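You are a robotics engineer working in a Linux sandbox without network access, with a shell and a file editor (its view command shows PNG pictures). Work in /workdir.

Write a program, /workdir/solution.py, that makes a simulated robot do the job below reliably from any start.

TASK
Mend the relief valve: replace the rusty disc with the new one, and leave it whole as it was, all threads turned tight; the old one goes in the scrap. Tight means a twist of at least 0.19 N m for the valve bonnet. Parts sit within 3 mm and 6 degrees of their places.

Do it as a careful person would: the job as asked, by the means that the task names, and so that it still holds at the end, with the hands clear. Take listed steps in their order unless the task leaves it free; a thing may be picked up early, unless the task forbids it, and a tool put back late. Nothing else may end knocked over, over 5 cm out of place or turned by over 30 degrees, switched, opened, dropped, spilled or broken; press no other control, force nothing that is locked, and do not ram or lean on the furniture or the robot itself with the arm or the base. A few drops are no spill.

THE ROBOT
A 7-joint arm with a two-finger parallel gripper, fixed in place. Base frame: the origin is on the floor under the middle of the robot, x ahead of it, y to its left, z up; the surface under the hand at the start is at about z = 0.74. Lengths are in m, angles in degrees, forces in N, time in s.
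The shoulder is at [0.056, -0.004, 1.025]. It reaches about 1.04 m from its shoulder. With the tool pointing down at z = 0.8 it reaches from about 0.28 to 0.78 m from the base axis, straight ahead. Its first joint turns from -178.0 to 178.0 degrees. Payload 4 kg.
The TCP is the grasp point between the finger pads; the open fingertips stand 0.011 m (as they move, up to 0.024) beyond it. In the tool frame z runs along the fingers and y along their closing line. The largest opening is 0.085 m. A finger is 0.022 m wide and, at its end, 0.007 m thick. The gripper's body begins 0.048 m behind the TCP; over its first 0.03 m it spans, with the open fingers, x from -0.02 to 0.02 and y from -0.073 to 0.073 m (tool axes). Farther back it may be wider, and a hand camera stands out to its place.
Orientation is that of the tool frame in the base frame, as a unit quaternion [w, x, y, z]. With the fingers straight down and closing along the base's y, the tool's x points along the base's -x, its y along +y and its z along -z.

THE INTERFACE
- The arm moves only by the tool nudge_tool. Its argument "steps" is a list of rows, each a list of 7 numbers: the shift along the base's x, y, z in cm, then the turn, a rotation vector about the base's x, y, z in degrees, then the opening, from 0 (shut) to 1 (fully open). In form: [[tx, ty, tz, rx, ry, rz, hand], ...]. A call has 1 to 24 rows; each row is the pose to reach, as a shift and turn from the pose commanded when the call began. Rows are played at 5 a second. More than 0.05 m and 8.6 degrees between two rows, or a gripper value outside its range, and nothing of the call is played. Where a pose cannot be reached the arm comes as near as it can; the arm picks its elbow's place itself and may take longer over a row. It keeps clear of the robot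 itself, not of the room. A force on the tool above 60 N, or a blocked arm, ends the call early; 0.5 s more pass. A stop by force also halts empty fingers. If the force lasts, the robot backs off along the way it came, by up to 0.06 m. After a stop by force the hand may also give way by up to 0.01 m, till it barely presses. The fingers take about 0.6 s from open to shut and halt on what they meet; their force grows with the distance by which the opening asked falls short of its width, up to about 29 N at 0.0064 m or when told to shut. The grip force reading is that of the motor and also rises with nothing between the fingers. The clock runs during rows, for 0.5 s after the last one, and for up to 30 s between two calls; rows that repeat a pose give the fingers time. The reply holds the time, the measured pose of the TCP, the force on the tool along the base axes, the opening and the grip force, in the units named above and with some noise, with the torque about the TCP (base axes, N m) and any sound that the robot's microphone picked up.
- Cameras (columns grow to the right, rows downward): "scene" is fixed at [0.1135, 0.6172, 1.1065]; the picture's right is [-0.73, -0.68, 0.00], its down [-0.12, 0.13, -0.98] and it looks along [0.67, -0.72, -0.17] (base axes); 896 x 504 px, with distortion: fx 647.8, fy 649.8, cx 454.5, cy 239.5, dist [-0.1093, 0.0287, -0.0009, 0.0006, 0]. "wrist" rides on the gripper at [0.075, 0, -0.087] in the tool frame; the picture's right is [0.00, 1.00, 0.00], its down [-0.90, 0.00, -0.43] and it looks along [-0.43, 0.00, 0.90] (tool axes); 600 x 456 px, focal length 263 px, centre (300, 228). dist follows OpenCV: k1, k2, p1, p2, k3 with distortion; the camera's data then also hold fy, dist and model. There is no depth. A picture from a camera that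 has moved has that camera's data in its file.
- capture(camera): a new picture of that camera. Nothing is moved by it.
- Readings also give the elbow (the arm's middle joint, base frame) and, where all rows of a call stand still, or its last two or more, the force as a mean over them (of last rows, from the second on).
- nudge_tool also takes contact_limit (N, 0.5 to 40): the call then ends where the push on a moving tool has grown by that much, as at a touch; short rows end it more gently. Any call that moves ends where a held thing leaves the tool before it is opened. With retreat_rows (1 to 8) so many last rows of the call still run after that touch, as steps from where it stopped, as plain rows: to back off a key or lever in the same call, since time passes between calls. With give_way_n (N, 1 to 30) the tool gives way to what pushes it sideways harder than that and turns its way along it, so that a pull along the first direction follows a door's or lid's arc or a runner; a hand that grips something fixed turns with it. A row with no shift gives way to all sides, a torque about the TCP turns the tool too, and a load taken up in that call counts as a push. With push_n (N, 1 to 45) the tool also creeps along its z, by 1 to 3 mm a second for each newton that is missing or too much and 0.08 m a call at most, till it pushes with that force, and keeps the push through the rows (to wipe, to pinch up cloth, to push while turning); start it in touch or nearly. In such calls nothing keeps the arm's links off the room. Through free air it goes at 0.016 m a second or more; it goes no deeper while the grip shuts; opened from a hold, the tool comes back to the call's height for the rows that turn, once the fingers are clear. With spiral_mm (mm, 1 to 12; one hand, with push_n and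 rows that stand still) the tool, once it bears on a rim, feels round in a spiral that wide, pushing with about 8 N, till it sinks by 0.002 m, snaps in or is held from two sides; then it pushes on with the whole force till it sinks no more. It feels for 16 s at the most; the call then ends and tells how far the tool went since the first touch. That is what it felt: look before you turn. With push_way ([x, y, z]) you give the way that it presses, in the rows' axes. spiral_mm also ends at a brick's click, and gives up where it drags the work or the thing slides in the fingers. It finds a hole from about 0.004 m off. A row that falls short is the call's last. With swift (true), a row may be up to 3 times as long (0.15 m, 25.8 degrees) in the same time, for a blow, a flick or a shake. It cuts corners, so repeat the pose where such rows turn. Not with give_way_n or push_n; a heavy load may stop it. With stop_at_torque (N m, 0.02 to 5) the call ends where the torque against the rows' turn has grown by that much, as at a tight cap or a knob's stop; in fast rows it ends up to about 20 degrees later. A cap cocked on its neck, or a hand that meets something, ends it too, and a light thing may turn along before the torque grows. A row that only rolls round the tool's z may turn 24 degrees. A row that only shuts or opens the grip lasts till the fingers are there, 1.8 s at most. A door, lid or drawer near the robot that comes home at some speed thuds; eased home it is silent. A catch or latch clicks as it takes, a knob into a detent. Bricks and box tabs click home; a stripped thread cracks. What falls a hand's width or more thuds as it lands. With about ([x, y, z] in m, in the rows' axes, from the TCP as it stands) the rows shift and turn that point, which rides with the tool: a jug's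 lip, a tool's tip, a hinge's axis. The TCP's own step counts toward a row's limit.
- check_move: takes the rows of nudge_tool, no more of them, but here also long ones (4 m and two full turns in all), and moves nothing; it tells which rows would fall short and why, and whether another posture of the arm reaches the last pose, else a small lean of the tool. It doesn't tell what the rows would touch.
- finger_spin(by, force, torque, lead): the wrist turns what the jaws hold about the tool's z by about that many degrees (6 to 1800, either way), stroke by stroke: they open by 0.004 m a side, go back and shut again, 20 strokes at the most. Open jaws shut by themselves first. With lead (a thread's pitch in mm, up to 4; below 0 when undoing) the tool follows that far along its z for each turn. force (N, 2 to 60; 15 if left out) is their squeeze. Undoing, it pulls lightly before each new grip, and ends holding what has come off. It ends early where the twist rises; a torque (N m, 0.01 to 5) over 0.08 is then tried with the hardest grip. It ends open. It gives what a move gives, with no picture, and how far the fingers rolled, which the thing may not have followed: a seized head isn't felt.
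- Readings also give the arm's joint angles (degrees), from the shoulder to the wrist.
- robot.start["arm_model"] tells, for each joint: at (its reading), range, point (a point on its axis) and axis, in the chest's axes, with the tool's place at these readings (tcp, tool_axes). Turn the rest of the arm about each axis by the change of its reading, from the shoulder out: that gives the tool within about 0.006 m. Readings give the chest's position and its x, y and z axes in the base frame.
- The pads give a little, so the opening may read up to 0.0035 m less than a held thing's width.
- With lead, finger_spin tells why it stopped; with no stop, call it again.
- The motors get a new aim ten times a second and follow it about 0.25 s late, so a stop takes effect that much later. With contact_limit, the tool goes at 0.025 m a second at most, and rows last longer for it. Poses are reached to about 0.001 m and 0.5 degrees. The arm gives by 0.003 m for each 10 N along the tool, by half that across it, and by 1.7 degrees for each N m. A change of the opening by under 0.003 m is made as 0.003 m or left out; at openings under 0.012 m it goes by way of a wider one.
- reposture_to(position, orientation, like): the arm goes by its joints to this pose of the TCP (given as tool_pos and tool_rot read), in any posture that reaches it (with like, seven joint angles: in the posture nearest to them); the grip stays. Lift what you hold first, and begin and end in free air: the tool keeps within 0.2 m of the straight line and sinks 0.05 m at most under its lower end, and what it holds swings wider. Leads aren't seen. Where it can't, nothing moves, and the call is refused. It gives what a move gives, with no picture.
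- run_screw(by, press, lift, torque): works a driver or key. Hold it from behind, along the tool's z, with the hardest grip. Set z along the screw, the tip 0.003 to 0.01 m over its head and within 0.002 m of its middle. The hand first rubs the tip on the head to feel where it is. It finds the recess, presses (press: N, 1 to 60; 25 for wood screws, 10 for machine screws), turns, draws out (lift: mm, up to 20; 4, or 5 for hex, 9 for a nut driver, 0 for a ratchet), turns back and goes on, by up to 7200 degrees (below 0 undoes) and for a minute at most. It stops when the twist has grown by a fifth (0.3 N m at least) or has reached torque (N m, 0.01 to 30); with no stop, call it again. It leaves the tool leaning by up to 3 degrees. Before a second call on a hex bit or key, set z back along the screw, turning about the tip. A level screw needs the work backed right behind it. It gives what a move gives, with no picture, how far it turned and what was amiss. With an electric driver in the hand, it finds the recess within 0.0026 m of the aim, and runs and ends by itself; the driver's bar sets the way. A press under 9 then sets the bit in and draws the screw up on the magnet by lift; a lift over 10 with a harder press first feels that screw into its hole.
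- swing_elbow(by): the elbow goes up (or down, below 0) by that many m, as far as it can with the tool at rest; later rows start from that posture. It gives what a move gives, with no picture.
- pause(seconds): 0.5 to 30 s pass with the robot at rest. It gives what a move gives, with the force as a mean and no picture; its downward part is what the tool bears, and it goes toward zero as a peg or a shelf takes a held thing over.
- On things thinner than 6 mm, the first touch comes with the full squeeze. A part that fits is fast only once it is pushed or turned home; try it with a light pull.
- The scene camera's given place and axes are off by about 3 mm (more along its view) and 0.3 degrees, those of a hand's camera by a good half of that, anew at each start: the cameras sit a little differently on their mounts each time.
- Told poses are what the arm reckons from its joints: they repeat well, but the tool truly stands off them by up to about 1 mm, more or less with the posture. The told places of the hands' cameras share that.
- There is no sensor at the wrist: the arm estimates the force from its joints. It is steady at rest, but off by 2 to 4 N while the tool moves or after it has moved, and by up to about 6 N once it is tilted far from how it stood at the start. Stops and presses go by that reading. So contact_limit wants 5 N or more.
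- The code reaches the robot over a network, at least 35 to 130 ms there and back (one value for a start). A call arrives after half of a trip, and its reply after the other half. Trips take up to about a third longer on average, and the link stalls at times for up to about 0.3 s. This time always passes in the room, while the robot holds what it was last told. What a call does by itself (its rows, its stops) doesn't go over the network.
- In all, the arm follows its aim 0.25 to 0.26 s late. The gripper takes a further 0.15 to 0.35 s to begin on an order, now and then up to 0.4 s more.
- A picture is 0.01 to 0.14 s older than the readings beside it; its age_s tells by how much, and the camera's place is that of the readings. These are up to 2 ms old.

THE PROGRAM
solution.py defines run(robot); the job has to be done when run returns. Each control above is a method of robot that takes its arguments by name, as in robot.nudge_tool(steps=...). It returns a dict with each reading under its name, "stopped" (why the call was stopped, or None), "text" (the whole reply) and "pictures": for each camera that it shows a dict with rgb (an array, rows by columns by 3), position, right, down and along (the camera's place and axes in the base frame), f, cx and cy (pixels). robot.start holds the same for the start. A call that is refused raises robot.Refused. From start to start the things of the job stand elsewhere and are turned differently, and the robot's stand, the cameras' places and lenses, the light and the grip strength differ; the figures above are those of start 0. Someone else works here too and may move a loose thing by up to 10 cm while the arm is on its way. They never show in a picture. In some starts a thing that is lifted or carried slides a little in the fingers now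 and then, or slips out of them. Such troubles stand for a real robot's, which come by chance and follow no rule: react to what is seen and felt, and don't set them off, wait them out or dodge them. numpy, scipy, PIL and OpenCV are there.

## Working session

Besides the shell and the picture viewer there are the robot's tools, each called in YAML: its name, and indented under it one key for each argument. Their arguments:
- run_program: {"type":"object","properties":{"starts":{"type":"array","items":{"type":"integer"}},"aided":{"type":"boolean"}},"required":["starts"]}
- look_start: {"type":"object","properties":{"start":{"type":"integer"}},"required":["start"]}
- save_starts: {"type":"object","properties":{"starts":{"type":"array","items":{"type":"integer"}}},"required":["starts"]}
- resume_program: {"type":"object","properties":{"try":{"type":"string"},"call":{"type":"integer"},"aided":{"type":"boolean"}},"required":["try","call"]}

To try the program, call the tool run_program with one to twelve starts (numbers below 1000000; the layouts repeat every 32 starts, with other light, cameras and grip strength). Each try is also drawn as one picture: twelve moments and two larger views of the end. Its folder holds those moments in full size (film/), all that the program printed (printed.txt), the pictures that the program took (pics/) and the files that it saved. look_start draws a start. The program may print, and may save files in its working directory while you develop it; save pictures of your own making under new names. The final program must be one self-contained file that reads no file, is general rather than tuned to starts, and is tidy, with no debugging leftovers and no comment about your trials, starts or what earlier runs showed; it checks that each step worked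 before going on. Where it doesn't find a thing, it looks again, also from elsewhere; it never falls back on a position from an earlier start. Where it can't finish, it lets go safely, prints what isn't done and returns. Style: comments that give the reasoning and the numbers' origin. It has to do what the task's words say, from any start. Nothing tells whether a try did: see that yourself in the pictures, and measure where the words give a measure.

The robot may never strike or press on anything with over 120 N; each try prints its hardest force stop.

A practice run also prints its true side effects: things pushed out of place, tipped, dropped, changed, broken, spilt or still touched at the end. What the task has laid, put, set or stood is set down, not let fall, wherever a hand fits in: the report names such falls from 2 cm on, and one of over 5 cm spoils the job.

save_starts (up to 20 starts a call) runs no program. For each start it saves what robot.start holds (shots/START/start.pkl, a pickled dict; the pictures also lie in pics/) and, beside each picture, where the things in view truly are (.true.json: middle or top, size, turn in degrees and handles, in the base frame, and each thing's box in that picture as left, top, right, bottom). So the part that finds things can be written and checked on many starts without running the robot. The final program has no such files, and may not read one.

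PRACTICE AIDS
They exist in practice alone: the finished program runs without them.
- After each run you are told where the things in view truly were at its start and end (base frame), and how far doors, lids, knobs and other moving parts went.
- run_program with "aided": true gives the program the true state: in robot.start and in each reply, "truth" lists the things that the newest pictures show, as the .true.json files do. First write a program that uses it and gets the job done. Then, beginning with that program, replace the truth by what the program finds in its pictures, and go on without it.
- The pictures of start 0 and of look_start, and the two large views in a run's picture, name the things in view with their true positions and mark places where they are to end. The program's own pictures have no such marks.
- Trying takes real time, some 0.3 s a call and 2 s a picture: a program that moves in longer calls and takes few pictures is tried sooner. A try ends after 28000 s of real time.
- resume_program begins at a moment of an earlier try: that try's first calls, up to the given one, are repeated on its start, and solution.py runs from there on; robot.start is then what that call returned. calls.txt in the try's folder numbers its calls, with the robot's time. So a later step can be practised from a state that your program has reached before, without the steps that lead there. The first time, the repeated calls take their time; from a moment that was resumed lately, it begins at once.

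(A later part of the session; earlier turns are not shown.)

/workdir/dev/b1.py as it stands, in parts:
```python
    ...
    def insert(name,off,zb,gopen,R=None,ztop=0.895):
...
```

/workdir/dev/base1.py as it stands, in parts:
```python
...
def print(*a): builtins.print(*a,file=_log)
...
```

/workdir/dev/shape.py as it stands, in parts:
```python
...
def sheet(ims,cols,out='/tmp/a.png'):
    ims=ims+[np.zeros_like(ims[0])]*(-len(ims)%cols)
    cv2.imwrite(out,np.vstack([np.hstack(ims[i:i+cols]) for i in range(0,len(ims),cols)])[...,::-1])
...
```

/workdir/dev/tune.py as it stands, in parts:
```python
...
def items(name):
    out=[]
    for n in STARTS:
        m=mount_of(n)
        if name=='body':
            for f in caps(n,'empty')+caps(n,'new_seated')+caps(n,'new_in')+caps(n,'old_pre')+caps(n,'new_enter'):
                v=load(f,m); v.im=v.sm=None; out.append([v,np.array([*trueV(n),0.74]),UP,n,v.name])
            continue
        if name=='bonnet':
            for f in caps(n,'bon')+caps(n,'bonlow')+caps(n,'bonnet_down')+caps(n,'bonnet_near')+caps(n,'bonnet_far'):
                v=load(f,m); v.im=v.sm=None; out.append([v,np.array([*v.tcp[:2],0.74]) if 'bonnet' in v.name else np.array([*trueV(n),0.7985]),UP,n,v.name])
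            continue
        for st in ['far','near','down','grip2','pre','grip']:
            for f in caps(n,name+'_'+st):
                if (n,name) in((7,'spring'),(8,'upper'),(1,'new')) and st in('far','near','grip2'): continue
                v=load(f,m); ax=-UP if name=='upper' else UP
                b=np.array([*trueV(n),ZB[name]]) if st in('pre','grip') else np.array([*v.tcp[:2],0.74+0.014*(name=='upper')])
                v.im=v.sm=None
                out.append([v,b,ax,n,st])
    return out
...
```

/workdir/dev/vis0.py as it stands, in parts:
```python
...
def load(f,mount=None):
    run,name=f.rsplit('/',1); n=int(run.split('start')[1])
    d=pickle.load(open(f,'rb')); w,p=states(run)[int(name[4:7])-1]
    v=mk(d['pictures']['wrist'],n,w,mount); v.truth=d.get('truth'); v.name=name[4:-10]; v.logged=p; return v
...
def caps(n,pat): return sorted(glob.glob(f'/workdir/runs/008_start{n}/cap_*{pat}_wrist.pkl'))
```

View /tmp/a.png

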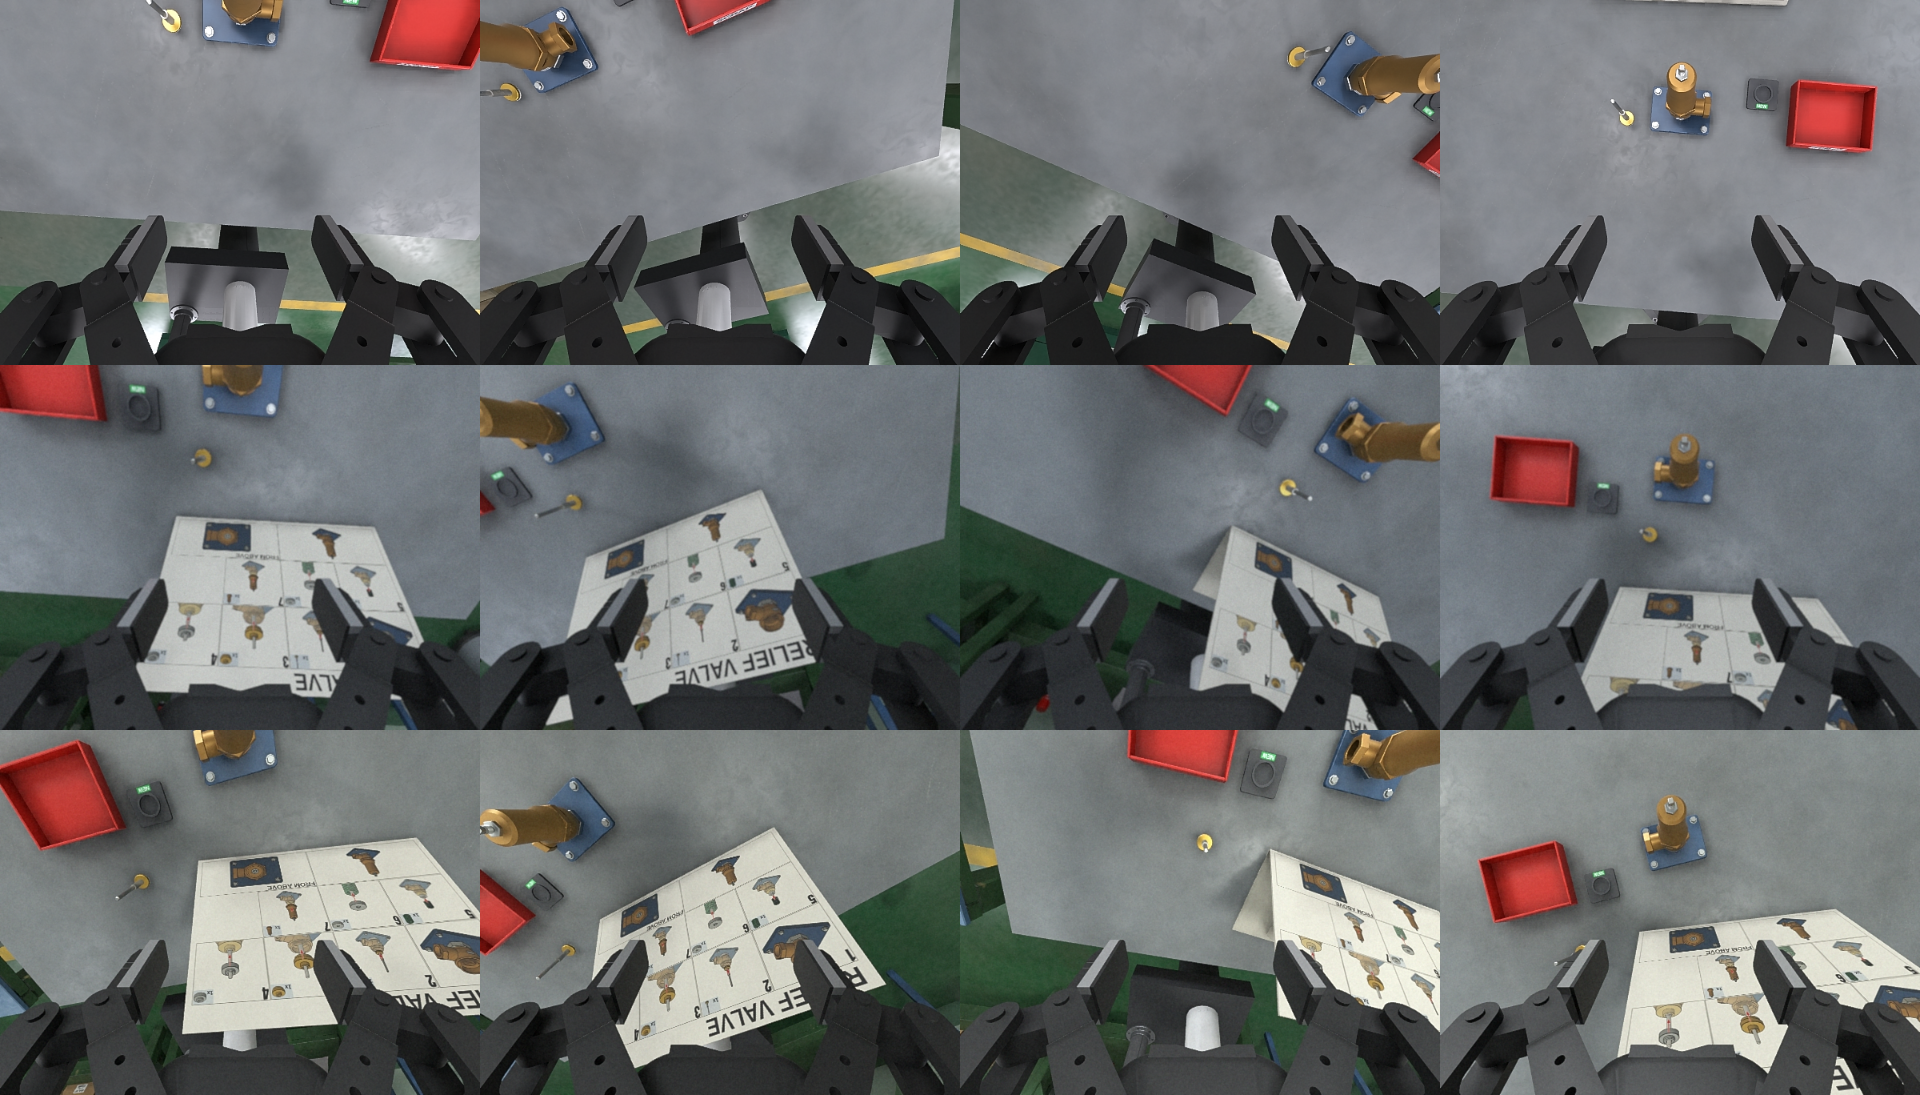

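```bash
cd /workdir && python3 - <<'E'
import json,glob,pickle,numpy as np
for n in range(32):
    T={}
    for f in glob.glob(f'shots/{n}/pics/*.true.json'):
        t=json.load(open(f)); t=t['things'] if isinstance(t,dict) else t
        for k in t: T[k['name']]=k
    d=pickle.load(open(f'shots/{n}/start.pkl','rb'))
    def c(k):
        if k not in T: return None
        p=T[k].get('centre') or T[k].get('top'); return [round(x,2) for x in p[:2]]+[round(T[k].get('yaw',0))]
    print(n,'tool',np.round(d['tool_pos'],2),'V',c('valve bonnet'),'N',c('new disc'),'S',c('scrap'),'L',c('relief valve leaflet'),[k for k in T if k not in('valve bonnet','new disc','scrap','relief valve leaflet')])
print(T)
print(d.keys()); print(d['text'])
E
cat runs/008_start4/log.txt | cut -c1-330 | head -150; cat runs/008_start4/printed.txt | head
```

```text
0 tool [ 0.34 -0.29  1.11] V [0.73, 0.05, -90] N [0.7, 0.16, 19] S [0.74, -0.26, -90] L None []
1 tool [ 0.43 -0.17  1.06] V [0.72, 0.05, 90] N [0.6, 0.11, -165] S [0.71, 0.36, 90] L [0.39, -0.04, 91] []
2 tool [0.49 0.24 1.06] V [0.72, -0.15, 90] N [0.54, 0.1, 53] S [0.71, 0.16, 90] L None ['scrap tray']
3 tool [0.45 0.07 1.04] V [0.68, 0.05, -90] N [0.56, -0.03, -3] S [0.69, -0.26, -90] L None []
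4 tool [0.3  0.29 1.05] V [0.68, 0.2, -90] N [0.62, 0.29, -122] S [0.69, -0.11, -90] L None []
5 tool [ 0.46 -0.29  1.07] V [0.68, 0.1, -90] N [0.56, 0.1, 174] S [0.69, -0.21, -90] L None ['scrap tray']
6 tool [ 0.49 -0.02  1.06] V [0.68, 0.1, -90] N [0.72, -0.0, -168] S None L None ['scrap tray']
7 tool [0.35 0.14 1.15] V [0.68, 0.1, -90] N [0.61, 0.03, 169] S [0.69, -0.21, -90] L None []
8 tool [0.45 0.07 1.1 ] V [0.68, 0.25, -90] N [0.64, 0.12, 75] S [0.69, -0.06, -90] L None ['scrap tray']
9 tool [0.31 0.34 1.1 ] V [0.73, 0.1, -90] N [0.82, 0.04, 40] S [0.74, -0.21, -90] L None []
10 tool [0.45 0.   1.06] V [0.68, 0.05, -90] N [0.56, -0.03, -142] S [0.69, -0.26, -90] L None []
11 tool [0.37 0.28 1.14] V [0.73, 0.15, -90] N [0.71, 0.02, -138] S [0.74, -0.16, -90] L None []
12 tool [0.46 0.06 1.04] V [0.68, 0.15, -90] N [0.62, 0.01, 86] S None L None ['scrap tray']
13 tool [0.43 0.06 1.08] V [0.68, 0.1, -90] N [0.59, 0.18, -29] S [0.69, -0.21, -90] L None []
14 tool [ 0.41 -0.13  1.11] V [0.68, 0.05, -90] N [0.53, 0.05, -20] S [0.69, -0.26, -90] L None []
15 tool [ 0.46 -0.01  1.12] V [0.68, 0.2, -90] N [0.78, 0.11, 40] S [0.69, -0.11, -90] L None ['scrap tray']
16 tool [0.46 0.05 1.07] V [0.68, 0.1, -90] N [0.8, -0.11, 111] S [0.69, -0.21, -90] L None []
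17 tool [ 0.45 -0.11  1.11] V [0.68, 0.25, -90] N [0.79, 0.19, 16] S [0.69, -0.06, -90] L None ['scrap tray']
18 tool [0.32 0.26 1.11] V [0.68, 0.15, -90] N [0.77, 0.04, -177] S [0.69, -0.16, -90] L None []
19 tool [0.45 0.08 1.12] V [0.68, 0.25, -90] N [0.82, 0.15, -149] S [0.69, -0.06, -90] L None []
20 tool [ 0.26 -0.27  1.13] V [0.68, 0.05, -90] N [0.69, -0.06, 37] S [0.69, -0.26, -90] L None []
21 tool [0.34 0.31 1.09] V [0.68, 0.05, -90] N [0.65, -0.1, 95] S [0.69, -0.26, -90] L None []
22 tool [0.44 0.03 1.13] V [0.68, 0.05, -90] N [0.7, 0.15, 77] S [0.69, -0.26, -90] L None []
23 tool [0.39 0.24 1.12] V [0.73, 0.15, -90] N [0.59, 0.08, 121] S [0.74, -0.16, -90] L None []
24 tool [0.41 0.31 1.12] V [0.68, 0.05, -90] N [0.72, 0.15, -104] S [0.69, -0.26, -90] L None []
25 tool [ 0.44 -0.13  1.1 ] V [0.68, 0.05, -90] N [0.63, -0.09, 163] S [0.69, -0.26, -90] L None ['scrap tray']
26 tool [ 0.38 -0.25  1.1 ] V [0.68, 0.2, -90] N [0.57, 0.04, 67] S [0.69, -0.11, -90] L None []
27 tool [ 0.32 -0.33  1.1 ] V [0.68, 0.05, -90] N [0.56, 0.1, -5] S [0.69, -0.26, -90] L None []
28 tool [0.29 0.31 1.06] V [0.68, 0.15, -90] N [0.68, 0.05, 28] S [0.69, -0.16, -90] L None []
29 tool [0.39 0.25 1.11] V [0.68, 0.1, -90] N [0.77, 0.04, -11] S [0.69, -0.21, -90] L None []
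30 tool [ 0.43 -0.28  1.09] V [0.68, 0.15, -90] N [0.53, 0.08, -125] S [0.69, -0.16, -90] L None ['scrap tray']
31 tool [ 0.45 -0.06  1.11] V [0.68, 0.15, -90] N [0.78, 0.13, -109] S [0.73, -0.12, -171] L None []
{'new disc': {'name': 'new disc', 'centre': [0.781, 0.129, 0.792], 'size': [0.029, 0.029, 0.103], 'yaw': -109.0, 'tilt': 0, 'foot_top_z': [0.74, 0.843], 'box': [428, 294, 448, 364]}, 'valve bonnet': {'name': 'valve bonnet', 'centre': [0.68, 0.15, 0.858], 'size': [0.054, 0.062, 0.119], 'yaw': -90.0, 'tilt': 0, 'foot_top_z': [0.798, 0.917], 'box': [480, 252, 523, 344]}, 'scrap': {'name': 'scrap', 'top': [0.733, -0.124, 0.744], 'size': [0.148, 0.118], 'yaw': -171.0}}
dict_keys(['stopped', 'text', 'clock', 'tool_pos', 'tool_rot', 'contact_force', 'moment', 'grip_width', 'grip_force', 'joint angles', 'elbow', 'chest position', 'chest axes', 'pictures', 'arm_model'])
clock: 0.0
tool_pos: [0.4495, -0.0551, 1.1088]
tool_rot: [0.001, 0.0, 1.0, 0.0]
contact_force: [0.1, 0.0, -0.1]
moment: [-0.01, 0.02, 0.0]
grip_width: 0.0851
grip_force: 0.0
joint angles: [16.2, 11.3, 31.0, 83.6, -5.8, 86.7, -165.3]
elbow: [0.1441, 0.0181, 1.437]
chest position: [-0.0002, 0.0002, 1.0247]
chest axes: [[1.0, 0.0, 0.0], [0.0, 1.0, 0.0], [0.0, 0.0, 1.0]]
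== go t 1.0 [0.3045, 0.2944, 1.1002] err [ 0.  -0.1  0.2] F [1.0, -0.4, -2.5] M [0.14, 0.2, -0.03] w 0.0852 gf 0.0 J [50, 10, 0, 86, 0, 84, 130] []
== rep t 8.3 [0.5502, 0.1596, 1.0796] err [0. 0. 0.] F [0.0, 0.7, -0.9] M [0.03, 0.2, 0.0] w 0.0852 gf 0.0 J [18, 29, 0, 62, 0, 89, 0] []
truth over0 [('new disc', [0.62, 0.295, 0.792], 0, -122.0), ('valve bonnet', [0.68, 0.2, 0.858], 0, -90.0)]
== go t 11.1 [0.5206, -0.0592, 1.0803] err [0.6 0.8 0.3] F [0.4, -0.6, -1.6] M [0.06, 0.07, -0.16] w 0.0852 gf 0.0 J [-2, 21, 9, 74, -3, 85, 3] []
truth over [('new disc', [0.62, 0.295, 0.792], 0, -122.0), ('valve bonnet', [0.68, 0.2, 0.858], 0, -90.0)]
== go t 14.8 [0.5201, 0.3798, 1.081] err [ 0.1 -0.2  1. ] F [0.6, -0.1, -2.0] M [0.23, 0.07, -0.04] w 0.0852 gf 0.1 J [37, 43, -7, 36, 5, 101, -4] []
truth over [('new disc', [0.62, 0.295, 0.792], 0, -122.0), ('valve bonnet', [0.68, 0.2, 0.858], 0, -90.0)]
== go t 17.6 [0.5504, 0.161, 1.0798] err [ 0.4  1.  -0.2] F [1.0, 0.8, -2.5] M [0.03, 0.0, -0.09] w 0.0852 gf 0.1 J [16, 11, -2, 93, 1, 51, -1] []
truth over [('new disc', [0.62, 0.295, 0.792], 0, -122.0), ('valve bonnet', [0.68, 0.2, 0.858], 0, -90.0)]
T {'new disc': {'name': 'new disc', 'centre': [0.62, 0.295, 0.792], 'size': [0.029, 0.029, 0.103], 'yaw': -122.0, 'tilt': 0, 'foot_top_z': [0.74, 0.843]}, 'valve bonnet': {'name': 'valve bonnet', 'centre': [0.68, 0.2, 0.858], 'size': [0.054, 0.062, 0.119], 'yaw': -90.0, 'tilt': 0, 'foot_top_z': [0.798, 0.917]}, 'scrap': {'name':
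{'bonnet': array([0.54, 0.19]), 'upper': array([0.62, 0.07]), 'spring': array([0.54, 0.05]), 'lower': array([0.49, 0.33]), 'guide': array([0.54, 0.4 ])}
== go t 19.6 [0.6801, 0.2015, 0.9512] err [0.1 1.5 1.2] F [0.7, -0.7, -1.6] M [0.14, 0.15, 0.0] w 0.0852 gf 0.0 J [18, 53, 0, 40, 0, 87, 0] []
truth bon [('new disc', [0.62, 0.295, 0.792], 0, -122.0), ('valve bonnet', [0.68, 0.2, 0.858], 0, -90.0)]
== roll t 23.7 [0.68, 0.1999, 0.9514] err [ 0.  -0.1  1.4] F [-0.4, 1.2, -1.8] M [-0.03, 0.09, -0.04] w 0.0852 gf 0.1 J [31, 57, 47, 40, -38, 93, -135] []
truth bon [('new disc', [0.62, 0.295, 0.792], 0, -122.0), ('valve bonnet', [0.68, 0.2, 0.858], 0, -90.0)]
== roll t 26.7 [0.6797, 0.2003, 0.9503] err [-0.3  0.3  0.3] F [1.4, -0.2, -1.8] M [0.28, 0.24, 0.01] w 0.0852 gf 0.0 J [6, 59, -46, 39, 38, 92, -14] []
== roll t 29.4 [0.6798, 0.2, 0.9506] err [-0.2  0.   0.6] F [0.1, 0.7, -1.9] M [0.17, -0.04, -0.08] w 0.0852 gf 0.1 J [3, 63, -62, 38, 52, 96, 102] []
truth bon [('new disc', [0.62, 0.295, 0.792], 0, -122.0), ('valve bonnet', [0.68, 0.2, 0.858], 0, -90.0)]
== roll t 34.4 [0.6801, 0.2001, 0.9504] err [0.1 0.1 0.4] F [0.0, -0.8, -2.0] M [0.22, 0.12, -0.14] w 0.0852 gf 0.1 J [33, 58, 52, 41, -42, 94, -134] []
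== go t 36.1 [0.6797, 0.2001, 0.8801] err [-0.3  0.1  0.1] F [-0.3, 0.5, -2.6] M [0.01, 0.04, 0.06] w 0.0564 gf 0.1 J [35, 61, 50, 50, -42, 84, -131] []
truth bonlow [('new disc', [0.62, 0.295, 0.792], 0, -122.0), ('valve bonnet', [0.68, 0.2, 0.858], 0, -90.0)]
== grip t 37.9 [0.68, 0.1998, 0.8806] err [ 0.  -0.2  0.6] F [-0.3, 0.5, -2.6] M [0.07, 0.05, 0.09] w 0.0424 gf 26.9 J [35, 61, 50, 50, -42, 84, -131] ['mean force: [-0.35, 0.41, -2.63]']
== undo t 43.3 [0.6801, 0.1999, 0.882] err [ 0.1 -0.1  0.8] F [0.0, 0.8, -3.0] M [0.11, 0.01, -0.01] w 0.0424 gf 26.5 J [2, 64, -53, 46, 46, 85, 130] []
== open t 44.5 [0.6801, 0.1999, 0.8822] err [ 0.1 -0.1  1. ] F [0.4, 0.8, -2.4] M [-0.01, 0.05, -0.01] w 0.0559 gf 0.2 J [2, 64, -53, 46, 46, 85, 131] ['mean force: [0.41, 0.75, -2.5]']
== roll t 49.9 [0.6802, 0.1998, 0.8822] err [ 0.2 -0.2  1. ] F [-0.3, -0.8, -2.0] M [0.12, -0.06, -0.1] w 0.0559 gf 0.1 J [36, 62, 55, 50, -46, 86, -129] []
== grip t 51.6 [0.6801, 0.2, 0.8821] err [0.1 0.  0.9] F [-1.0, -0.3, -1.9] M [0.0, -0.2, -0.14] w 0.0428 gf 26.4 J [36, 62, 55, 50, -46, 86, -129] ['mean force: [-0.8, -0.67, -1.78]']
== undo t 57.0 [0.6801, 0.1998, 0.8835] err [ 0.1 -0.2  1. ] F [0.6, -0.4, -1.2] M [0.03, -0.01, -0.1] w 0.0424 gf 26.5 J [2, 64, -53, 46, 46, 85, 131] []
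== open t 58.4 [0.6801, 0.1998, 0.8836] err [ 0.1 -0.2  1.1] F [0.0, -0.4, -1.1] M [0.08, -0.03, -0.12] w 0.0564 gf 0.0 J [2, 64, -53, 46, 46, 85, 131] ['mean force: [0.23, -0.39, -1.26]']
== roll t 64.0 [0.6793, 0.2004, 0.8834] err [-0.7  0.4  0.9] F [0.9, -0.3, -2.4] M [0.32, 0.18, -0.07] w 0.0564 gf 0.1 J [36, 62, 55, 49, -46, 86, -129] []
== grip t 66.1 [0.68, 0.1999, 0.8833] err [ 0.  -0.1  0.8] F [1.2, -0.3, -2.0] M [0.22, 0.25, -0.12] w 0.0428 gf 26.6 J [36, 62, 55, 49, -46, 86, -129] ['mean force: [1.13, -0.08, -1.93]']
== undo t 71.5 [0.6802, 0.1998, 0.8847] err [ 0.2 -0.2  1. ] F [-0.1, -0.8, -2.1] M [0.15, 0.02, -0.14] w 0.0428 gf 26.5 J [2, 64, -53, 46, 45, 85, 131] []
== pull t 73.1 [0.6802, 0.1998, 0.8855] err [ 0.2 -0.2 -6.2] F [0.7, 0.1, -17.3] M [0.25, 0.02, -0.07] w 0.0428 gf 26.5 J [2, 64, -52, 46, 45, 86, 131] []
== unpull t 74.5 [0.6802, 0.1999, 0.8855] err [ 0.2 -0.1  1.8] F [-1.6, -0.8, -3.0] M [0.19, 0.19, -0.08] w 0.0428 gf 27.1 J [2, 64, -52, 46, 45, 85, 131] []
PULL 900 0.0007999999999999119
== open t 75.8 [0.6803, 0.1999, 0.8842] err [ 0.3 -0.1  0.5] F [-0.6, -0.4, -1.7] M [0.2, 0.02, -0.1] w 0.0569 gf 0.0 J [2, 64, -52, 46, 45, 85, 131] ['mean force: [-0.88, -0.44, -1.62]']
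== roll t 81.3 [0.6796, 0.2003, 0.8848] err [-0.4  0.3  1.1] F [-0.6, -1.7, -2.2] M [0.34, -0.07, -0.09] w 0.0569 gf 0.0 J [36, 62, 55, 49, -46, 86, -130] []
== grip t 83.1 [0.6799, 0.1999, 0.8846] err [-0.1 -0.1  0.9] F [-0.6, -1.5, -2.1] M [0.36, -0.12, -0.05] w 0.0424 gf 27.1 J [36, 62, 55, 49, -46, 86, -129] ['mean force: [-0.58, -1.68, -1.99]']
== undo t 88.5 [0.6803, 0.2001, 0.8856] err [0.3 0.1 0.6] F [0.5, 0.5, -2.9] M [0.14, 0.11, -0.02] w 0.0424 gf 26.7 J [2, 64, -53, 46, 46, 85, 131] []
== pull t 90.1 [0.6795, 0.2002, 0.8935] err [-0.5  0.2  0.5] F [0.6, -0.2, -6.4] M [0.13, 0.17, 0.01] w 0.0424 gf 26.7 J [2, 63, -53, 46, 45, 86, 131] []
== unpull t 92.3 [0.6798, 0.1999, 0.886] err [-0.2 -0.1  1. ] F [0.0, -0.6, -4.8] M [-0.08, 0.17, -0.01] w 0.0424 gf 26.8 J [2, 63, -52, 47, 45, 85, 130] []
PULL 1200 0.007899999999999907
== open t 93.5 [0.68, 0.2011, 0.8851] err [0.  1.1 0.1] F [0.0, 1.0, -2.0] M [-0.08, 0.01, -0.13] w 0.0559 gf 0.0 J [2, 63, -52, 47, 45, 85, 130] ['mean force: [-0.2, -0.24, -2.47]']
== roll t 96.1 [0.6798, 0.2009, 0.8847] err [-0.2  0.9 -0.3] F [0.2, 0.6, -3.1] M [0.01, 0.09, -0.02] w 0.0559 gf 0.0 J [37, 62, 60, 50, -50, 87, 22] []
truth loose [('new disc', [0.62, 0.295, 0.792], 0, -122.0), ('valve bonnet', [0.68, 0.2, 0.862], 0, 30.0)]
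== go t 97.3 [0.6797, 0.2007, 0.9502] err [-0.3  0.7  0.2] F [0.6, 0.3, -2.2] M [0.03, 0.07, 0.01] w 0.0559 gf 0.0 J [34, 59, 59, 42, -47, 95, 18] []
== rep t 100.5 [0.6797, 0.2007, 0.9499] err [0. 0. 0.] F [0.3, -0.1, -2.8] M [0.07, 0.16, -0.2] w 0.0559 gf 0.1 J [20, 53, 7, 40, -5, 87, 2] []
tilt 0
truth loose [('new disc', [0.62, 0.295, 0.792], 0, -122.0), ('valve bonnet', [0.68, 0.2, 0.862], 0, 30.0)]
== go t 101.6 [0.6802, 0.1999, 0.8877] err [ 0.2 -0.1 -0.3] F [-0.6, 0.4, -1.9] M [0.07, -0.07, 0.04] w 0.0559 gf 0.0 J [20, 55, 6, 48, -6, 77, 3] []
== grip t 103.3 [0.6801, 0.1999, 0.8878] err [ 0.1 -0.1 -0.2] F [-0.7, 0.2, -2.5] M [0.08, -0.1, 0.04] w 0.0428 gf 27.1 J [20, 55, 6, 48, -6, 77, 3] ['mean force: [-0.58, 0.34, -2.5]']
truth bonnet_grip [('new disc', [0.62, 0.295, 0.792], 0, -122.0), ('valve bonnet', [0.68, 0.2, 0.862], 0, 30.0)]
== go t 104.9 [0.6803, 0.1998, 0.9] err [ 0.3 -0.2  0. ] F [0.9, 0.4, -5.9] M [0.02, 0.04, -0.09] w 0.0428 gf 26.8 J [20, 54, 6, 47, -6, 79, 3] []
== go t 106.7 [0.6806, 0.1994, 0.9796] err [ 0.6 -0.6 -0.4] F [0.8, 0.8, -5.6] M [-0.04, 0.0, 0.01] w 0.0428 gf 26.3 J [19, 53, 6, 35, -5, 92, 2] []
truth bonnet_lift [('new disc', [0.62, 0.295, 0.792], 0, -122.0), ('spindle guide', [0.68, 0.2, 0.813], 0, -90.0), ('spring plate', [0.68, 0.2, 0.835], 0, -90.0), ('valve bonnet', [0.681, 0.2, 0.954], 1, 30.0)]
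== over t 108.5 [0.5397, 0.1895, 0.9795] err [-0.3 -0.5 -0.5] F [0.4, 0.6, -5.2] M [-0.07, 0.13, -0.04] w 0.0428 gf 26.9 J [24, 31, 5, 77, -3, 72, -1] []
truth bonnet_carried [('new disc', [0.62, 0.295, 0.792], 0, -122.0), ('spindle guide', [0.68, 0.2, 0.813], 0, -90.0), ('spring plate', [0.68, 0.2, 0.835], 0, -90.0), ('valve spring', [0.68, 0.2, 0.856], 0, -90.0), ('spring plate', [0.68, 0.2, 0.877], 180, -90.0), ('valve bonnet', [0.54, 0.189, 0.954], 1, 30.0)]
== go t 110.3 [0.5401, 0.1901, 0.8329] err [ 0.1  0.1 -0.1] F [-0.8, 0.9, -4.7] M [0.06, -0.06, -0.17] w 0.0428 gf 27.2 J [24, 41, 4, 89, -4, 50, 0] []
truth bonnet_low [('new disc', [0.62, 0.295, 0.792], 0, -122.0), ('valve bonnet', [0.54, 0.19, 0.808], 1, 30.0)]
== touch t 113.4 [0.5406, 0.1901, 0.8252] err [0.6 0.1 0. ] F [-0.3, 0.3, -2.9] M [0.01, 0.15, 0.01] w 0.0428 gf 27.0 J [24, 41, 4, 90, -4, 49, 0] ["stopped in row 12: the force on the tool changed by as much as was asked; the commanded pose now lies on the row's line, as far along as the tool got"]
== open t 115.1 [0.5406, 0.1901, 0.8252] err [0.6 0.1 0. ] F [0.2, 0.4, -1.0] M [0.13, 0.17, 0.02] w 0.0688 gf 0.0 J [24, 41, 4, 90, -4, 49, 0] ['mean force: [0.07, 0.42, -1.34]']
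== go t 115.9 [0.5402, 0.1895, 0.8653] err [ 0.2 -0.5  0.1] F [0.4, -0.2, -1.8] M [0.17, 0.27, 0.11] w 0.0684 gf 0.0 J [24, 38, 4, 88, -4, 55, -1] []
truth bonnet_down [('new disc', [0.62, 0.295, 0.792], 0, -122.0), ('valve bonnet', [0.541, 0.19, 0.8], 0, 30.0)]
== go t 117.1 [0.5402, 0.1895, 0.9298] err [ 0.2 -0.5 -0.2] F [0.9, 0.6, -2.6] M [-0.03, 0.11, 0.01] w 0.0684 gf 0.1 J [24, 33, 4, 82, -3, 64, -1] []
== go t 118.7 [0.6802, 0.1992, 0.9294] err [ 0.2 -0.8 -0.6] F [0.3, -0.6, -2.1] M [0.17, 0.09, -0.03] w 0.0524 gf 0.1 J [19, 54, 5, 43, -4, 84, 2] []
== go t 119.7 [0.6797, 0.1994, 0.9067] err [-0.3 -0.6 -0.3] F [0.1, -0.5, -1.6] M [0.21, 0.0, 0.0] w 0.0524 gf 0.2 J [19, 54, 4, 46, -4, 80, 2] []
== go t 121.1 [0.6805, 0.1999, 0.8966] err [ 0.5 -0.1 -0.4] F [0.2, -0.2, -2.0] M [0.04, -0.08, -0.01] w 0.0524 gf 0.0 J [19, 55, 4, 47, -4, 78, 2] []
truth upper_pre [('new disc', [0.62, 0.295, 0.792], 0, -122.0), ('spindle guide', [0.68, 0.2, 0.813], 0, -90.0), ('spring plate', [0.68, 0.2, 0.835], 0, -90.0), ('valve spring', [0.68, 0.2, 0.856], 0, -90.0), ('spring plate', [0.68, 0.2, 0.877], 180, -90.0), ('valve bonnet', [0.541, 0.19, 0.8], 0, 30.0), ('rusty disc', [0.68, 0.
== grip upper t 123.0 [0.6805, 0.1998, 0.8969] err [ 0.5 -0.2 -0.1] F [0.4, 0.0, -2.2] M [0.03, -0.09, 0.0] w 0.0319 gf 26.6 J [19, 54, 4, 47, -4, 78, 2] ['mean force: [0.2, -0.17, -2.09]']
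truth upper_grip [('new disc', [0.62, 0.295, 0.792], 0, -122.0), ('spindle guide', [0.68, 0.2, 0.813], 0, -90.0), ('spring plate', [0.68, 0.2, 0.835], 0, -90.0), ('valve spring', [0.68, 0.2, 0.856], 0, -90.0), ('spring plate', [0.68, 0.199, 0.877], 180, -90.0), ('valve bonnet', [0.541, 0.19, 0.8], 0, 30.0), ('rusty disc', [0.68,
< truncated lines 115-125 >
...te', [0.62, 0.07, 0.747], 180, -90.0), ('valve bonnet', [0.541, 0.19, 0.8], 0, 30.0)]
== go t 136.2 [0.6206, 0.0691, 0.9303] err [ 0.6 -0.9  0.3] F [1.1, 0.3, -3.6] M [0.08, 0.2, -0.08] w 0.0532 gf 0.1 J [8, 40, 3, 70, -2, 70, 13] []
== go t 137.6 [0.6802, 0.1997, 0.9292] err [ 0.2 -0.3 -0.8] F [0.3, -1.0, -1.1] M [0.28, -0.04, -0.06] w 0.0532 gf 0.0 J [19, 54, 3, 43, -3, 84, 1] []
== go t 138.8 [0.6803, 0.1994, 0.8815] err [ 0.3 -0.6 -0.5] F [-0.3, -0.1, -1.3] M [0.07, -0.04, 0.02] w 0.0532 gf 0.1 J [19, 55, 3, 48, -3, 76, 2] []
== go t 140.3 [0.6804, 0.1991, 0.8722] err [ 0.4 -0.9  0.2] F [-0.7, -0.1, -1.4] M [0.23, 0.05, -0.01] w 0.0532 gf 0.1 J [19, 56, 3, 49, -3, 75, 2] []
truth spring_pre [('new disc', [0.62, 0.295, 0.792], 0, -122.0), ('spindle guide', [0.68, 0.2, 0.813], 0, -90.0), ('spring plate', [0.68, 0.2, 0.835], 0, -90.0), ('valve spring', [0.68, 0.2, 0.856], 0, -90.0), ('spring plate', [0.62, 0.07, 0.747], 180, -90.0), ('valve bonnet', [0.541, 0.19, 0.8], 0, 30.0), ('rusty disc', [0.68, 
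== grip spring t 141.8 [0.6807, 0.1995, 0.8721] err [ 0.7 -0.5  0.1] F [-0.3, -0.3, -1.9] M [0.1, -0.01, 0.03] w 0.0288 gf 26.6 J [19, 56, 3, 49, -3, 75, 2] ['mean force: [-0.38, -0.29, -1.75]']
truth spring_grip [('new disc', [0.62, 0.295, 0.792], 0, -122.0), ('spindle guide', [0.68, 0.2, 0.813], 0, -90.0), ('spring plate', [0.68, 0.2, 0.835], 0, -90.0), ('valve spring', [0.68, 0.199, 0.856], 0, -90.0), ('spring plate', [0.62, 0.07, 0.747], 180, -90.0), ('valve bonnet', [0.541, 0.19, 0.8], 0, 30.0), ('rusty disc', [0.6
== go t 143.4 [0.6804, 0.1994, 0.882] err [ 0.4 -0.6  0. ] F [0.0, -0.4, -3.2] M [0.1, 0.05, -0.11] w 0.0288 gf 26.8 J [19, 55, 3, 48, -3, 76, 2] []
== go t 144.8 [0.6801, 0.1994, 0.9302] err [ 0.1 -0.6  0.2] F [0.3, -0.2, -3.6] M [0.19, 0.07, -0.02] w 0.0288 gf 26.7 J [18, 54, 3, 43, -3, 84, 1] []
truth spring_lift [('new disc', [0.62, 0.295, 0.792], 0, -122.0), ('spindle guide', [0.68, 0.2, 0.813], 0, -90.0), ('spring plate', [0.68, 0.2, 0.835], 0, -90.0), ('valve spring', [0.68, 0.199, 0.914], 0, -90.0), ('spring plate', [0.62, 0.07, 0.747], 180, -90.0), ('valve bonnet', [0.541, 0.19, 0.8], 0, 30.0), ('rusty disc', [0.6
== over t 147.0 [0.5397, 0.0494, 0.9294] err [-0.3 -0.6 -0.6] F [1.2, 1.1, -3.1] M [-0.04, 0.15, -0.01] w 0.0288 gf 26.6 J [7, 29, 2, 90, -2, 61, 14] []
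truth spring_carried [('new disc', [0.62, 0.295, 0.792], 0, -122.0), ('valve spring', [0.54, 0.049, 0.914], 0, -90.0), ('spring plate', [0.62, 0.07, 0.747], 180, -90.0), ('valve bonnet', [0.541, 0.19, 0.8], 0, 30.0)]
== go t 148.8 [0.5405, 0.0502, 0.7824] err [ 0.5  0.2 -0.6] F [1.0, 0.8, -1.7] M [-0.06, 0.2, -0.09] w 0.0288 gf 27.0 J [6, 42, 2, 98, -2, 39, 14] []
truth spring_low [('new disc', [0.62, 0.295, 0.792], 0, -122.0), ('valve spring', [0.54, 0.05, 0.766], 0, -90.0), ('spring plate', [0.62, 0.07, 0.747], 180, -90.0), ('valve bonnet', [0.541, 0.19, 0.8], 0, 30.0)]
== touch t 152.1 [0.54, 0.0497, 0.775] err [ 0.  -0.3  0. ] F [1.7, 0.8, -1.2] M [-0.1, 0.41, 0.01] w 0.0288 gf 26.7 J [6, 43, 1, 99, -2, 38, 14] ["stopped in row 13: the force on the tool changed by as much as was asked; the commanded pose now lies on the row's line, as far along as the tool got"]
== open t 153.7 [0.5401, 0.0497, 0.775] err [ 0.1 -0.3  0. ] F [2.1, 0.4, -1.8] M [-0.02, 0.44, 0.01] w 0.0528 gf 0.0 J [6, 43, 1, 99, -2, 38, 14] ['mean force: [1.84, 0.71, -1.49]']
== go t 154.6 [0.5405, 0.0494, 0.815] err [ 0.5 -0.6 -0. ] F [0.5, -0.3, -1.5] M [0.18, 0.07, 0.06] w 0.0528 gf 0.0 J [6, 39, 2, 97, -2, 44, 14] []
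truth spring_down [('new disc', [0.62, 0.295, 0.792], 0, -122.0), ('valve spring', [0.54, 0.049, 0.759], 0, -90.0), ('spring plate', [0.62, 0.07, 0.747], 180, -90.0), ('valve bonnet', [0.541, 0.19, 0.8], 0, 30.0)]
== go t 155.9 [0.5401, 0.049, 0.9304] err [ 0.1 -1.   0.4] F [1.5, 0.5, -3.3] M [-0.06, 0.2, -0.13] w 0.0528 gf 0.1 J [6, 29, 2, 90, -1, 61, 13] []
== go t 158.5 [0.6809, 0.1988, 0.9301] err [ 0.9 -1.2  0.1] F [-0.5, 0.2, -2.6] M [0.09, -0.13, 0.05] w 0.0528 gf 0.0 J [18, 54, 2, 43, -2, 84, 1] []
== go t 160.7 [0.6802, 0.1995, 0.86] err [ 0.2 -0.5  0. ] F [0.1, -0.8, -2.2] M [0.14, 0.0, 0.02] w 0.0528 gf 0.0 J [18, 56, 2, 50, -2, 73, 1] []
== go t 162.1 [0.6803, 0.1994, 0.8497] err [ 0.3 -0.6 -0.3] F [-0.2, -0.8, -1.4] M [0.21, -0.11, -0.07] w 0.0528 gf 0.0 J [18, 57, 2, 51, -2, 72, 1] []
truth lower_pre [('new disc', [0.62, 0.295, 0.792], 0, -122.0), ('spindle guide', [0.68, 0.2, 0.813], 0, -90.0), ('spring plate', [0.68, 0.2, 0.835], 0, -90.0), ('spring plate', [0.62, 0.07, 0.747], 180, -90.0), ('valve bonnet', [0.541, 0.19, 0.8], 0, 30.0), ('rusty disc', [0.68, 0.2, 0.835], 0, -90.0)]
== grip lower t 163.9 [0.6802, 0.1994, 0.8498] err [ 0.2 -0.6 -0.2] F [0.0, -0.8, -1.5] M [0.16, -0.11, -0.12] w 0.0319 gf 27.0 J [18, 57, 2, 51, -2, 72, 1] ['mean force: [-0.29, -0.66, -1.54]']
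truth lower_grip [('new disc', [0.62, 0.295, 0.792], 0, -122.0), ('spindle guide', [0.68, 0.2, 0.813], 0, -90.0), ('spring plate', [0.68, 0.199, 0.835], 0, -90.0), ('spring plate', [0.62, 0.07, 0.747], 180, -90.0), ('valve bonnet', [0.541, 0.19, 0.8], 0, 30.0), ('rusty disc', [0.68, 0.2, 0.835], 0, -90.0)]
== go t 165.5 [0.6799, 0.1994, 0.86] err [-0.1 -0.6  0. ] F [0.5, -0.2, -3.3] M [0.02, 0.08, -0.09] w 0.0319 gf 27.0 J [18, 56, 2, 50, -2, 73, 1] []
== go t 167.1 [0.6802, 0.1988, 0.9171] err [ 0.2 -1.2  0.1] F [0.0, 0.0, -2.7] M [0.1, 0.06, -0.08] w 0.0319 gf 27.0 J [18, 54, 2, 45, -2, 82, 1] []
truth lower_lift [('new disc', [0.62, 0.295, 0.792], 0, -122.0), ('spindle guide', [0.68, 0.2, 0.813], 0, -90.0), ('spring plate', [0.68, 0.199, 0.902], 0, -90.0), ('spring plate', [0.62, 0.07, 0.747], 180, -90.0), ('valve bonnet', [0.541, 0.19, 0.8], 0, 30.0), ('rusty disc', [0.68, 0.2, 0.835], 0, -90.0)]
== over t 169.5 [0.4907, 0.3297, 0.9172] err [ 0.7 -0.3  0.2] F [0.5, 0.2, -2.7] M [0.02, 0.18, -0.01] w 0.0319 gf 26.4 J [38, 37, 1, 78, -1, 65, -19] []
truth lower_carried [('new disc', [0.62, 0.295, 0.792], 0, -122.0), ('spindle guide', [0.68, 0.2, 0.813], 0, -90.0), ('spring plate', [0.491, 0.33, 0.902], 0, -90.0), ('valve spring', [0.54, 0.049, 0.759], 0, -90.0), ('spring plate', [0.62, 0.07, 0.747], 180, -90.0), ('valve bonnet', [0.541, 0.19, 0.8], 0, 30.0)]
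== go t 171.3 [0.4908, 0.3296, 0.7701] err [ 0.8 -0.4  0.1] F [0.6, -0.1, -2.5] M [0.13, 0.11, -0.08] w 0.0319 gf 26.9 J [37, 49, 0, 86, -1, 45, -19] []
truth lower_low [('new disc', [0.62, 0.295, 0.792], 0, -122.0), ('spring plate', [0.49, 0.329, 0.754], 0, -90.0), ('valve bonnet', [0.541, 0.19, 0.8], 0, 30.0)]
== touch t 174.2 [0.4905, 0.3295, 0.7634] err [ 0.5 -0.5  0. ] F [0.1, 0.8, -1.6] M [-0.04, 0.02, 0.06] w 0.0319 gf 27.1 J [37, 50, 0, 86, -1, 44, -19] ["stopped in row 11: the force on the tool changed by as much as was asked; the commanded pose now lies on the row's line, as far along as the tool got"]
== open t 175.7 [0.4905, 0.3295, 0.7634] err [ 0.5 -0.5  0. ] F [0.6, 0.4, -1.5] M [0.05, 0.1, 0.05] w 0.0532 gf 0.0 J [37, 50, 0, 86, -1, 44, -19] ['mean force: [0.34, 0.52, -1.7]']
== go t 176.5 [0.4904, 0.3292, 0.8038] err [ 0.4 -0.8  0.4] F [-0.3, 0.9, -2.8] M [-0.05, -0.1, 0.07] w 0.0532 gf 0.1 J [37, 46, 0, 85, -1, 49, -19] []
truth lower_down [('new disc', [0.62, 0.295, 0.792], 0, -122.0), ('spring plate', [0.491, 0.33, 0.747], 0, -91.0), ('valve bonnet', [0.541, 0.19, 0.8], 0, 30.0)]
== go t 178.2 [0.4903, 0.3293, 0.9309] err [ 0.3 -0.7  0.9] F [0.5, 0.2, -1.6] M [0.03, 0.17, -0.05] w 0.0532 gf 0.1 J [37, 37, 0, 76, 0, 67, -19] []
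== go t 180.8 [0.6801, 0.2006, 0.9308] err [0.1 0.6 0.8] F [0.5, -0.1, -1.2] M [0.21, 0.07, -0.21] w 0.0532 gf 0.1 J [18, 54, 1, 43, -1, 84, 0] []
== go t 183.0 [0.6804, 0.1991, 0.8522] err [ 0.4 -0.9  0.2] F [-0.4, -0.2, -1.2] M [0.16, -0.12, -0.08] w 0.0532 gf 0.1 J [18, 57, 1, 51, -1, 72, 1] []
== go t 184.4 [0.6805, 0.1993, 0.8414] err [ 0.5 -0.7 -0.6] F [0.2, -0.1, -2.5] M [0.01, 0.0, 0.06] w 0.0532 gf 0.0 J [18, 57, 1, 52, -1, 71, 1] []
truth guide_pre [('new disc', [0.62, 0.295, 0.792], 0, -122.0), ('spindle guide', [0.68, 0.2, 0.813], 0, -90.0), ('spring plate', [0.491, 0.33, 0.747], 0, -91.0), ('spring plate', [0.62, 0.07, 0.747], 180, -90.0), ('valve bonnet', [0.541, 0.19, 0.8], 0, 30.0), ('rusty disc', [0.68, 0.2, 0.835], 0, -90.0)]
== grip guide t 186.2 [0.6809, 0.1996, 0.8423] err [ 0.9 -0.4  0.3] F [0.2, 0.4, -2.4] M [-0.02, 0.1, 0.02] w 0.0199 gf 27.4 J [18, 57, 1, 52, -1, 71, 1] ['mean force: [0.09, 0.17, -2.56]']
truth guide_grip [('new disc', [0.62, 0.295, 0.792], 0, -122.0), ('spindle guide', [0.68, 0.199, 0.813], 0, -90.0), ('spring plate', [0.491, 0.33, 0.747], 0, -91.0), ('valve spring', [0.54, 0.049, 0.759], 0, -90.0), ('spring plate', [0.62, 0.07, 0.747], 180, -90.0), ('valve bonnet', [0.541, 0.19, 0.8], 0, 30.0), ('rusty disc', [
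== go t 187.8 [0.6804, 0.199, 0.8523] err [ 0.4 -1.   0.3] F [0.4, 0.5, -5.2] M [0.07, 0.16, -0.11] w 0.0199 gf 27.2 J [18, 57, 1, 51, -1, 72, 1] []
== go t 190.2 [0.6807, 0.1992, 0.9383] err [ 0.7 -0.8  1.3] F [0.6, 1.1, -4.0] M [0.05, 0.15, -0.03] w 0.0199 gf 27.0 J [18, 53, 1, 42, -1, 85, 0] []
truth guide_lift [('new disc', [0.62, 0.295, 0.792], 0, -122.0), ('spindle guide', [0.68, 0.199, 0.909], 0, -90.0), ('spring plate', [0.491, 0.33, 0.747], 0, -91.0), ('valve spring', [0.54, 0.049, 0.759], 0, -90.0), ('spring plate', [0.62, 0.07, 0.747], 180, -90.0), ('valve bonnet', [0.541, 0.19, 0.8], 0, 30.0), ('rusty disc', [
== over t 192.8 [0.5409, 0.3989, 0.9371] err [ 0.9 -1.1  0.1] F [0.3, -1.1, -3.9] M [0.19, 0.03, -0.01] w 0.0199 gf 27.1 J [40, 48, 1, 52, 0, 79, -22] []
truth guide_carried [('new disc', [0.62, 0.295, 0.792], 0, -122.0), ('spindle guide', [0.54, 0.399, 0.908], 0, -90.0), ('spring plate', [0.491, 0.33, 0.747], 0, -91.0), ('valve spring', [0.54, 0.049, 0.759], 0, -90.0), ('spring plate', [0.62, 0.07, 0.747], 180, -90.0), ('valve bonnet', [0.541, 0.19, 0.8], 0, 30.0), ('rusty disc'
== go t 194.5 [0.5404, 0.3997, 0.7904] err [ 0.4 -0.3  0.4] F [0.3, -0.6, -4.0] M [0.1, -0.01, -0.14] w 0.0199 gf 26.6 J [40, 57, 0, 63, -1, 60, -21] []
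truth guide_low [('new disc', [0.62, 0.295, 0.792], 0, -122.0), ('spindle guide', [0.54, 0.399, 0.761], 0, -90.0), ('spring plate', [0.491, 0.33, 0.747], 0, -91.0), ('valve bonnet', [0.541, 0.19, 0.8], 0, 30.0)]
== touch t 197.9 [0.5404, 0.3996, 0.7821] err [ 0.4 -0.4  0. ] F [1.0, 0.0, -2.2] M [0.06, 0.04, 0.09] w 0.0199 gf 26.8 J [40, 57, 0, 64, 0, 59, -21] ["stopped in row 13: the force on the tool changed by as much as was asked; the commanded pose now lies on the row's line, as far along as the tool got"]
== open t 199.3 [0.5404, 0.3996, 0.7821] err [ 0.4 -0.4  0. ] F [0.9, -0.5, -2.2] M [0.08, 0.12, 0.08] w 0.0524 gf 0.0 J [40, 57, 0, 64, 0, 59, -21] ['mean force: [0.77, -0.28, -2.25]']
== go t 200.1 [0.5394, 0.3988, 0.8219] err [-0.6 -1.2 -0.2] F [0.4, 1.4, -3.3] M [-0.17, 0.08, -0.01] w 0.0524 gf 0.0 J [40, 54, 0, 62, 0, 63, -22] []
truth guide_down [('new disc', [0.62, 0.295, 0.792], 0, -122.0), ('spindle guide', [0.54, 0.399, 0.753], 0, -90.0), ('spring plate', [0.491, 0.33, 0.747], 0, -91.0), ('valve bonnet', [0.541, 0.19, 0.8], 0, 30.0)]
== go t 201.5 [0.5397, 0.3991, 0.9306] err [-0.3 -0.9  0.6] F [0.4, -0.7, -2.4] M [0.2, 0.12, -0.01] w 0.0524 gf 0.0 J [40, 48, 0, 53, 0, 78, -22] []
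== go t 203.5 [0.6808, 0.1989, 0.9295] err [ 0.8 -1.1 -0.5] F [-0.9, 0.0, -2.6] M [0.12, -0.02, -0.11] w 0.0343 gf 0.2 J [17, 54, 0, 43, 0, 83, 0] []
== go t 204.8 [0.6804, 0.1992, 0.8755] err [ 0.4 -0.8  0.5] F [1.1, 0.0, -0.7] M [0.04, 0.12, -0.02] w 0.0343 gf 0.1 J [18, 55, 0, 49, 0, 75, 0] []
truth old_pre [('new disc', [0.62, 0.295, 0.792], 0, -122.0), ('spindle guide', [0.54, 0.399, 0.753], 0, -90.0), ('spring plate', [0.491, 0.33, 0.747], 0, -91.0), ('spring plate', [0.62, 0.07, 0.747], 180, -90.0), ('valve bonnet', [0.541, 0.19, 0.8], 0, 30.0), ('rusty disc', [0.68, 0.199, 0.835], 0, -90.0)]
== grip old t 206.3 [0.6805, 0.199, 0.8746] err [ 0.5 -1.  -0.4] F [0.9, 0.2, -1.3] M [0.09, 0.1, -0.13] w 0.0067 gf 26.9 J [18, 55, 0, 49, 0, 75, 0] ['mean force: [0.94, 0.01, -1.23]']
truth old_grip [('new disc', [0.62, 0.295, 0.792], 0, -122.0), ('spindle guide', [0.54, 0.399, 0.753], 0, -90.0), ('spring plate', [0.491, 0.33, 0.747], 0, -91.0), ('spring plate', [0.62, 0.07, 0.747], 180, -90.0), ('valve bonnet', [0.541, 0.19, 0.8], 0, 30.0), ('rusty disc', [0.68, 0.199, 0.836], 0, -90.0)]
== go t 207.9 [0.6804, 0.1992, 0.8851] err [ 0.4 -0.8  0.1] F [1.4, 1.1, -2.0] M [-0.07, 0.07, -0.19] w 0.0067 gf 27.2 J [18, 55, 0, 48, 0, 76, 0] []
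== go t 209.7 [0.6804, 0.199, 0.9606] err [ 0.4 -1.   0.6] F [0.2, 0.2, -4.2] M [0.09, 0.08, -0.11] w 0.0067 gf 26.5 J [18, 53, 0, 38, 0, 88, 0] []
truth old_lift [('new disc', [0.62, 0.295, 0.792], 0, -122.0), ('spindle guide', [0.54, 0.399, 0.753], 0, -90.0), ('spring plate', [0.491, 0.33, 0.747], 0, -91.0), ('valve spring', [0.54, 0.049, 0.759], 0, -90.0), ('spring plate', [0.62, 0.07, 0.747], 180, -90.0), ('valve bonnet', [0.541, 0.19, 0.8], 0, 30.0), ('rusty disc', [0.
truth s [('new disc', [0.62, 0.295, 0.792], 0, -122.0), ('spindle guide', [0.54, 0.399, 0.753], 0, -90.0), ('spring plate', [0.491, 0.33, 0.747], 0, -91.0), ('valve spring', [0.54, 0.049, 0.759], 0, -90.0), ('spring plate', [0.62, 0.07, 0.747], 180, -90.0), ('valve bonnet', [0.541, 0.19, 0.8], 0, 30.0), ('rusty disc', [0.68, 0.1
== go t 212.8 [0.6704, -0.107, 0.9294] err [ 0.2 -0.1 -0.6] F [-0.6, 0.6, -1.9] M [0.02, -0.06, -0.23] w 0.0067 gf 27.2 J [-10, 48, -1, 54, 0, 78, 28] []
== over t 213.6 [0.6702, -0.1075, 0.9298] err [-0.  -0.6 -0.2] F [-0.5, 0.4, -1.8] M [0.0, -0.19, -0.09] w 0.0067 gf 26.6 J [-10, 48, 0, 54, 0, 78, 28] ['mean force: [-0.2, 0.5, -1.96]']
truth old_carried [('new disc', [0.62, 0.295, 0.792], 0, -122.0), ('spindle guide', [0.54, 0.399, 0.753], 0, -90.0), ('spring plate', [0.491, 0.33, 0.747], 0, -91.0), ('valve spring', [0.54, 0.049, 0.759], 0, -90.0), ('spring plate', [0.62, 0.07, 0.747], 180, -90.0), ('valve bonnet', [0.541, 0.19, 0.8], 0, 30.0), ('rusty disc', 
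== go t 215.2 [0.6704, -0.1073, 0.8429] err [ 0.2 -0.4 -0.1] F [0.0, 0.6, -2.2] M [0.1, 0.08, -0.08] w 0.0067 gf 26.5 J [-10, 52, -1, 62, 0, 66, 28] []
truth old_low [('new disc', [0.62, 0.295, 0.792], 0, -122.0), ('spindle guide', [0.54, 0.399, 0.753], 0, -90.0), ('spring plate', [0.491, 0.33, 0.747], 0, -91.0), ('valve spring', [0.54, 0.049, 0.759], 0, -90.0), ('spring plate', [0.62, 0.07, 0.747], 180, -90.0), ('valve bonnet', [0.541, 0.19, 0.8], 0, 30.0), ('rusty disc', [0.6
== touch t 218.5 [0.6707, -0.1072, 0.8349] err [ 0.5 -0.3  0. ] F [0.1, 1.1, -0.4] M [0.0, -0.03, 0.04] w 0.0067 gf 26.9 J [-10, 53, -1, 62, 0, 65, 28] ["stopped in row 13: the force on the tool changed by as much as was asked; the commanded pose now lies on the row's line, as far along as the tool got"]
TURNED 1200; put bonnet 0.2; put upper -0.2; put spring 0.0; put lower 1.4; put guide 0.1; put old -0.1; SEAT new -0.2; SEAT guide -0.2; SEAT lower 0.0; SEAT spring -0.2; SEAT upper 0.0; SEAT bonnet 1.2; 
```

```bash
cd /workdir && python3 - <<'E'
import sys; sys.path.insert(0,'dev')
from shape import *
ims=[]
n=4
for pat in ['bonlow','bonnet_lift','upper_pre','upper_lift','spring_pre','spring_lift','lower_pre','lower_lift','guide_pre','guide_lift','old_pre','old_lift','empty','new_far','new_near','new_above','new_seated','guide_near','guide_above','guide_seated','lower_near','spring_near','upper_near','bonnet_above']:
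    f=caps(n,pat)[0]
    v=load(f); im=v.rgb[30:400,130:470].copy(); cv2.putText(im,pat,(3,14),0,0.5,(255,255,0),1); ims.append(im)
sheet(ims,6)
E
```

```text
(no output)
```

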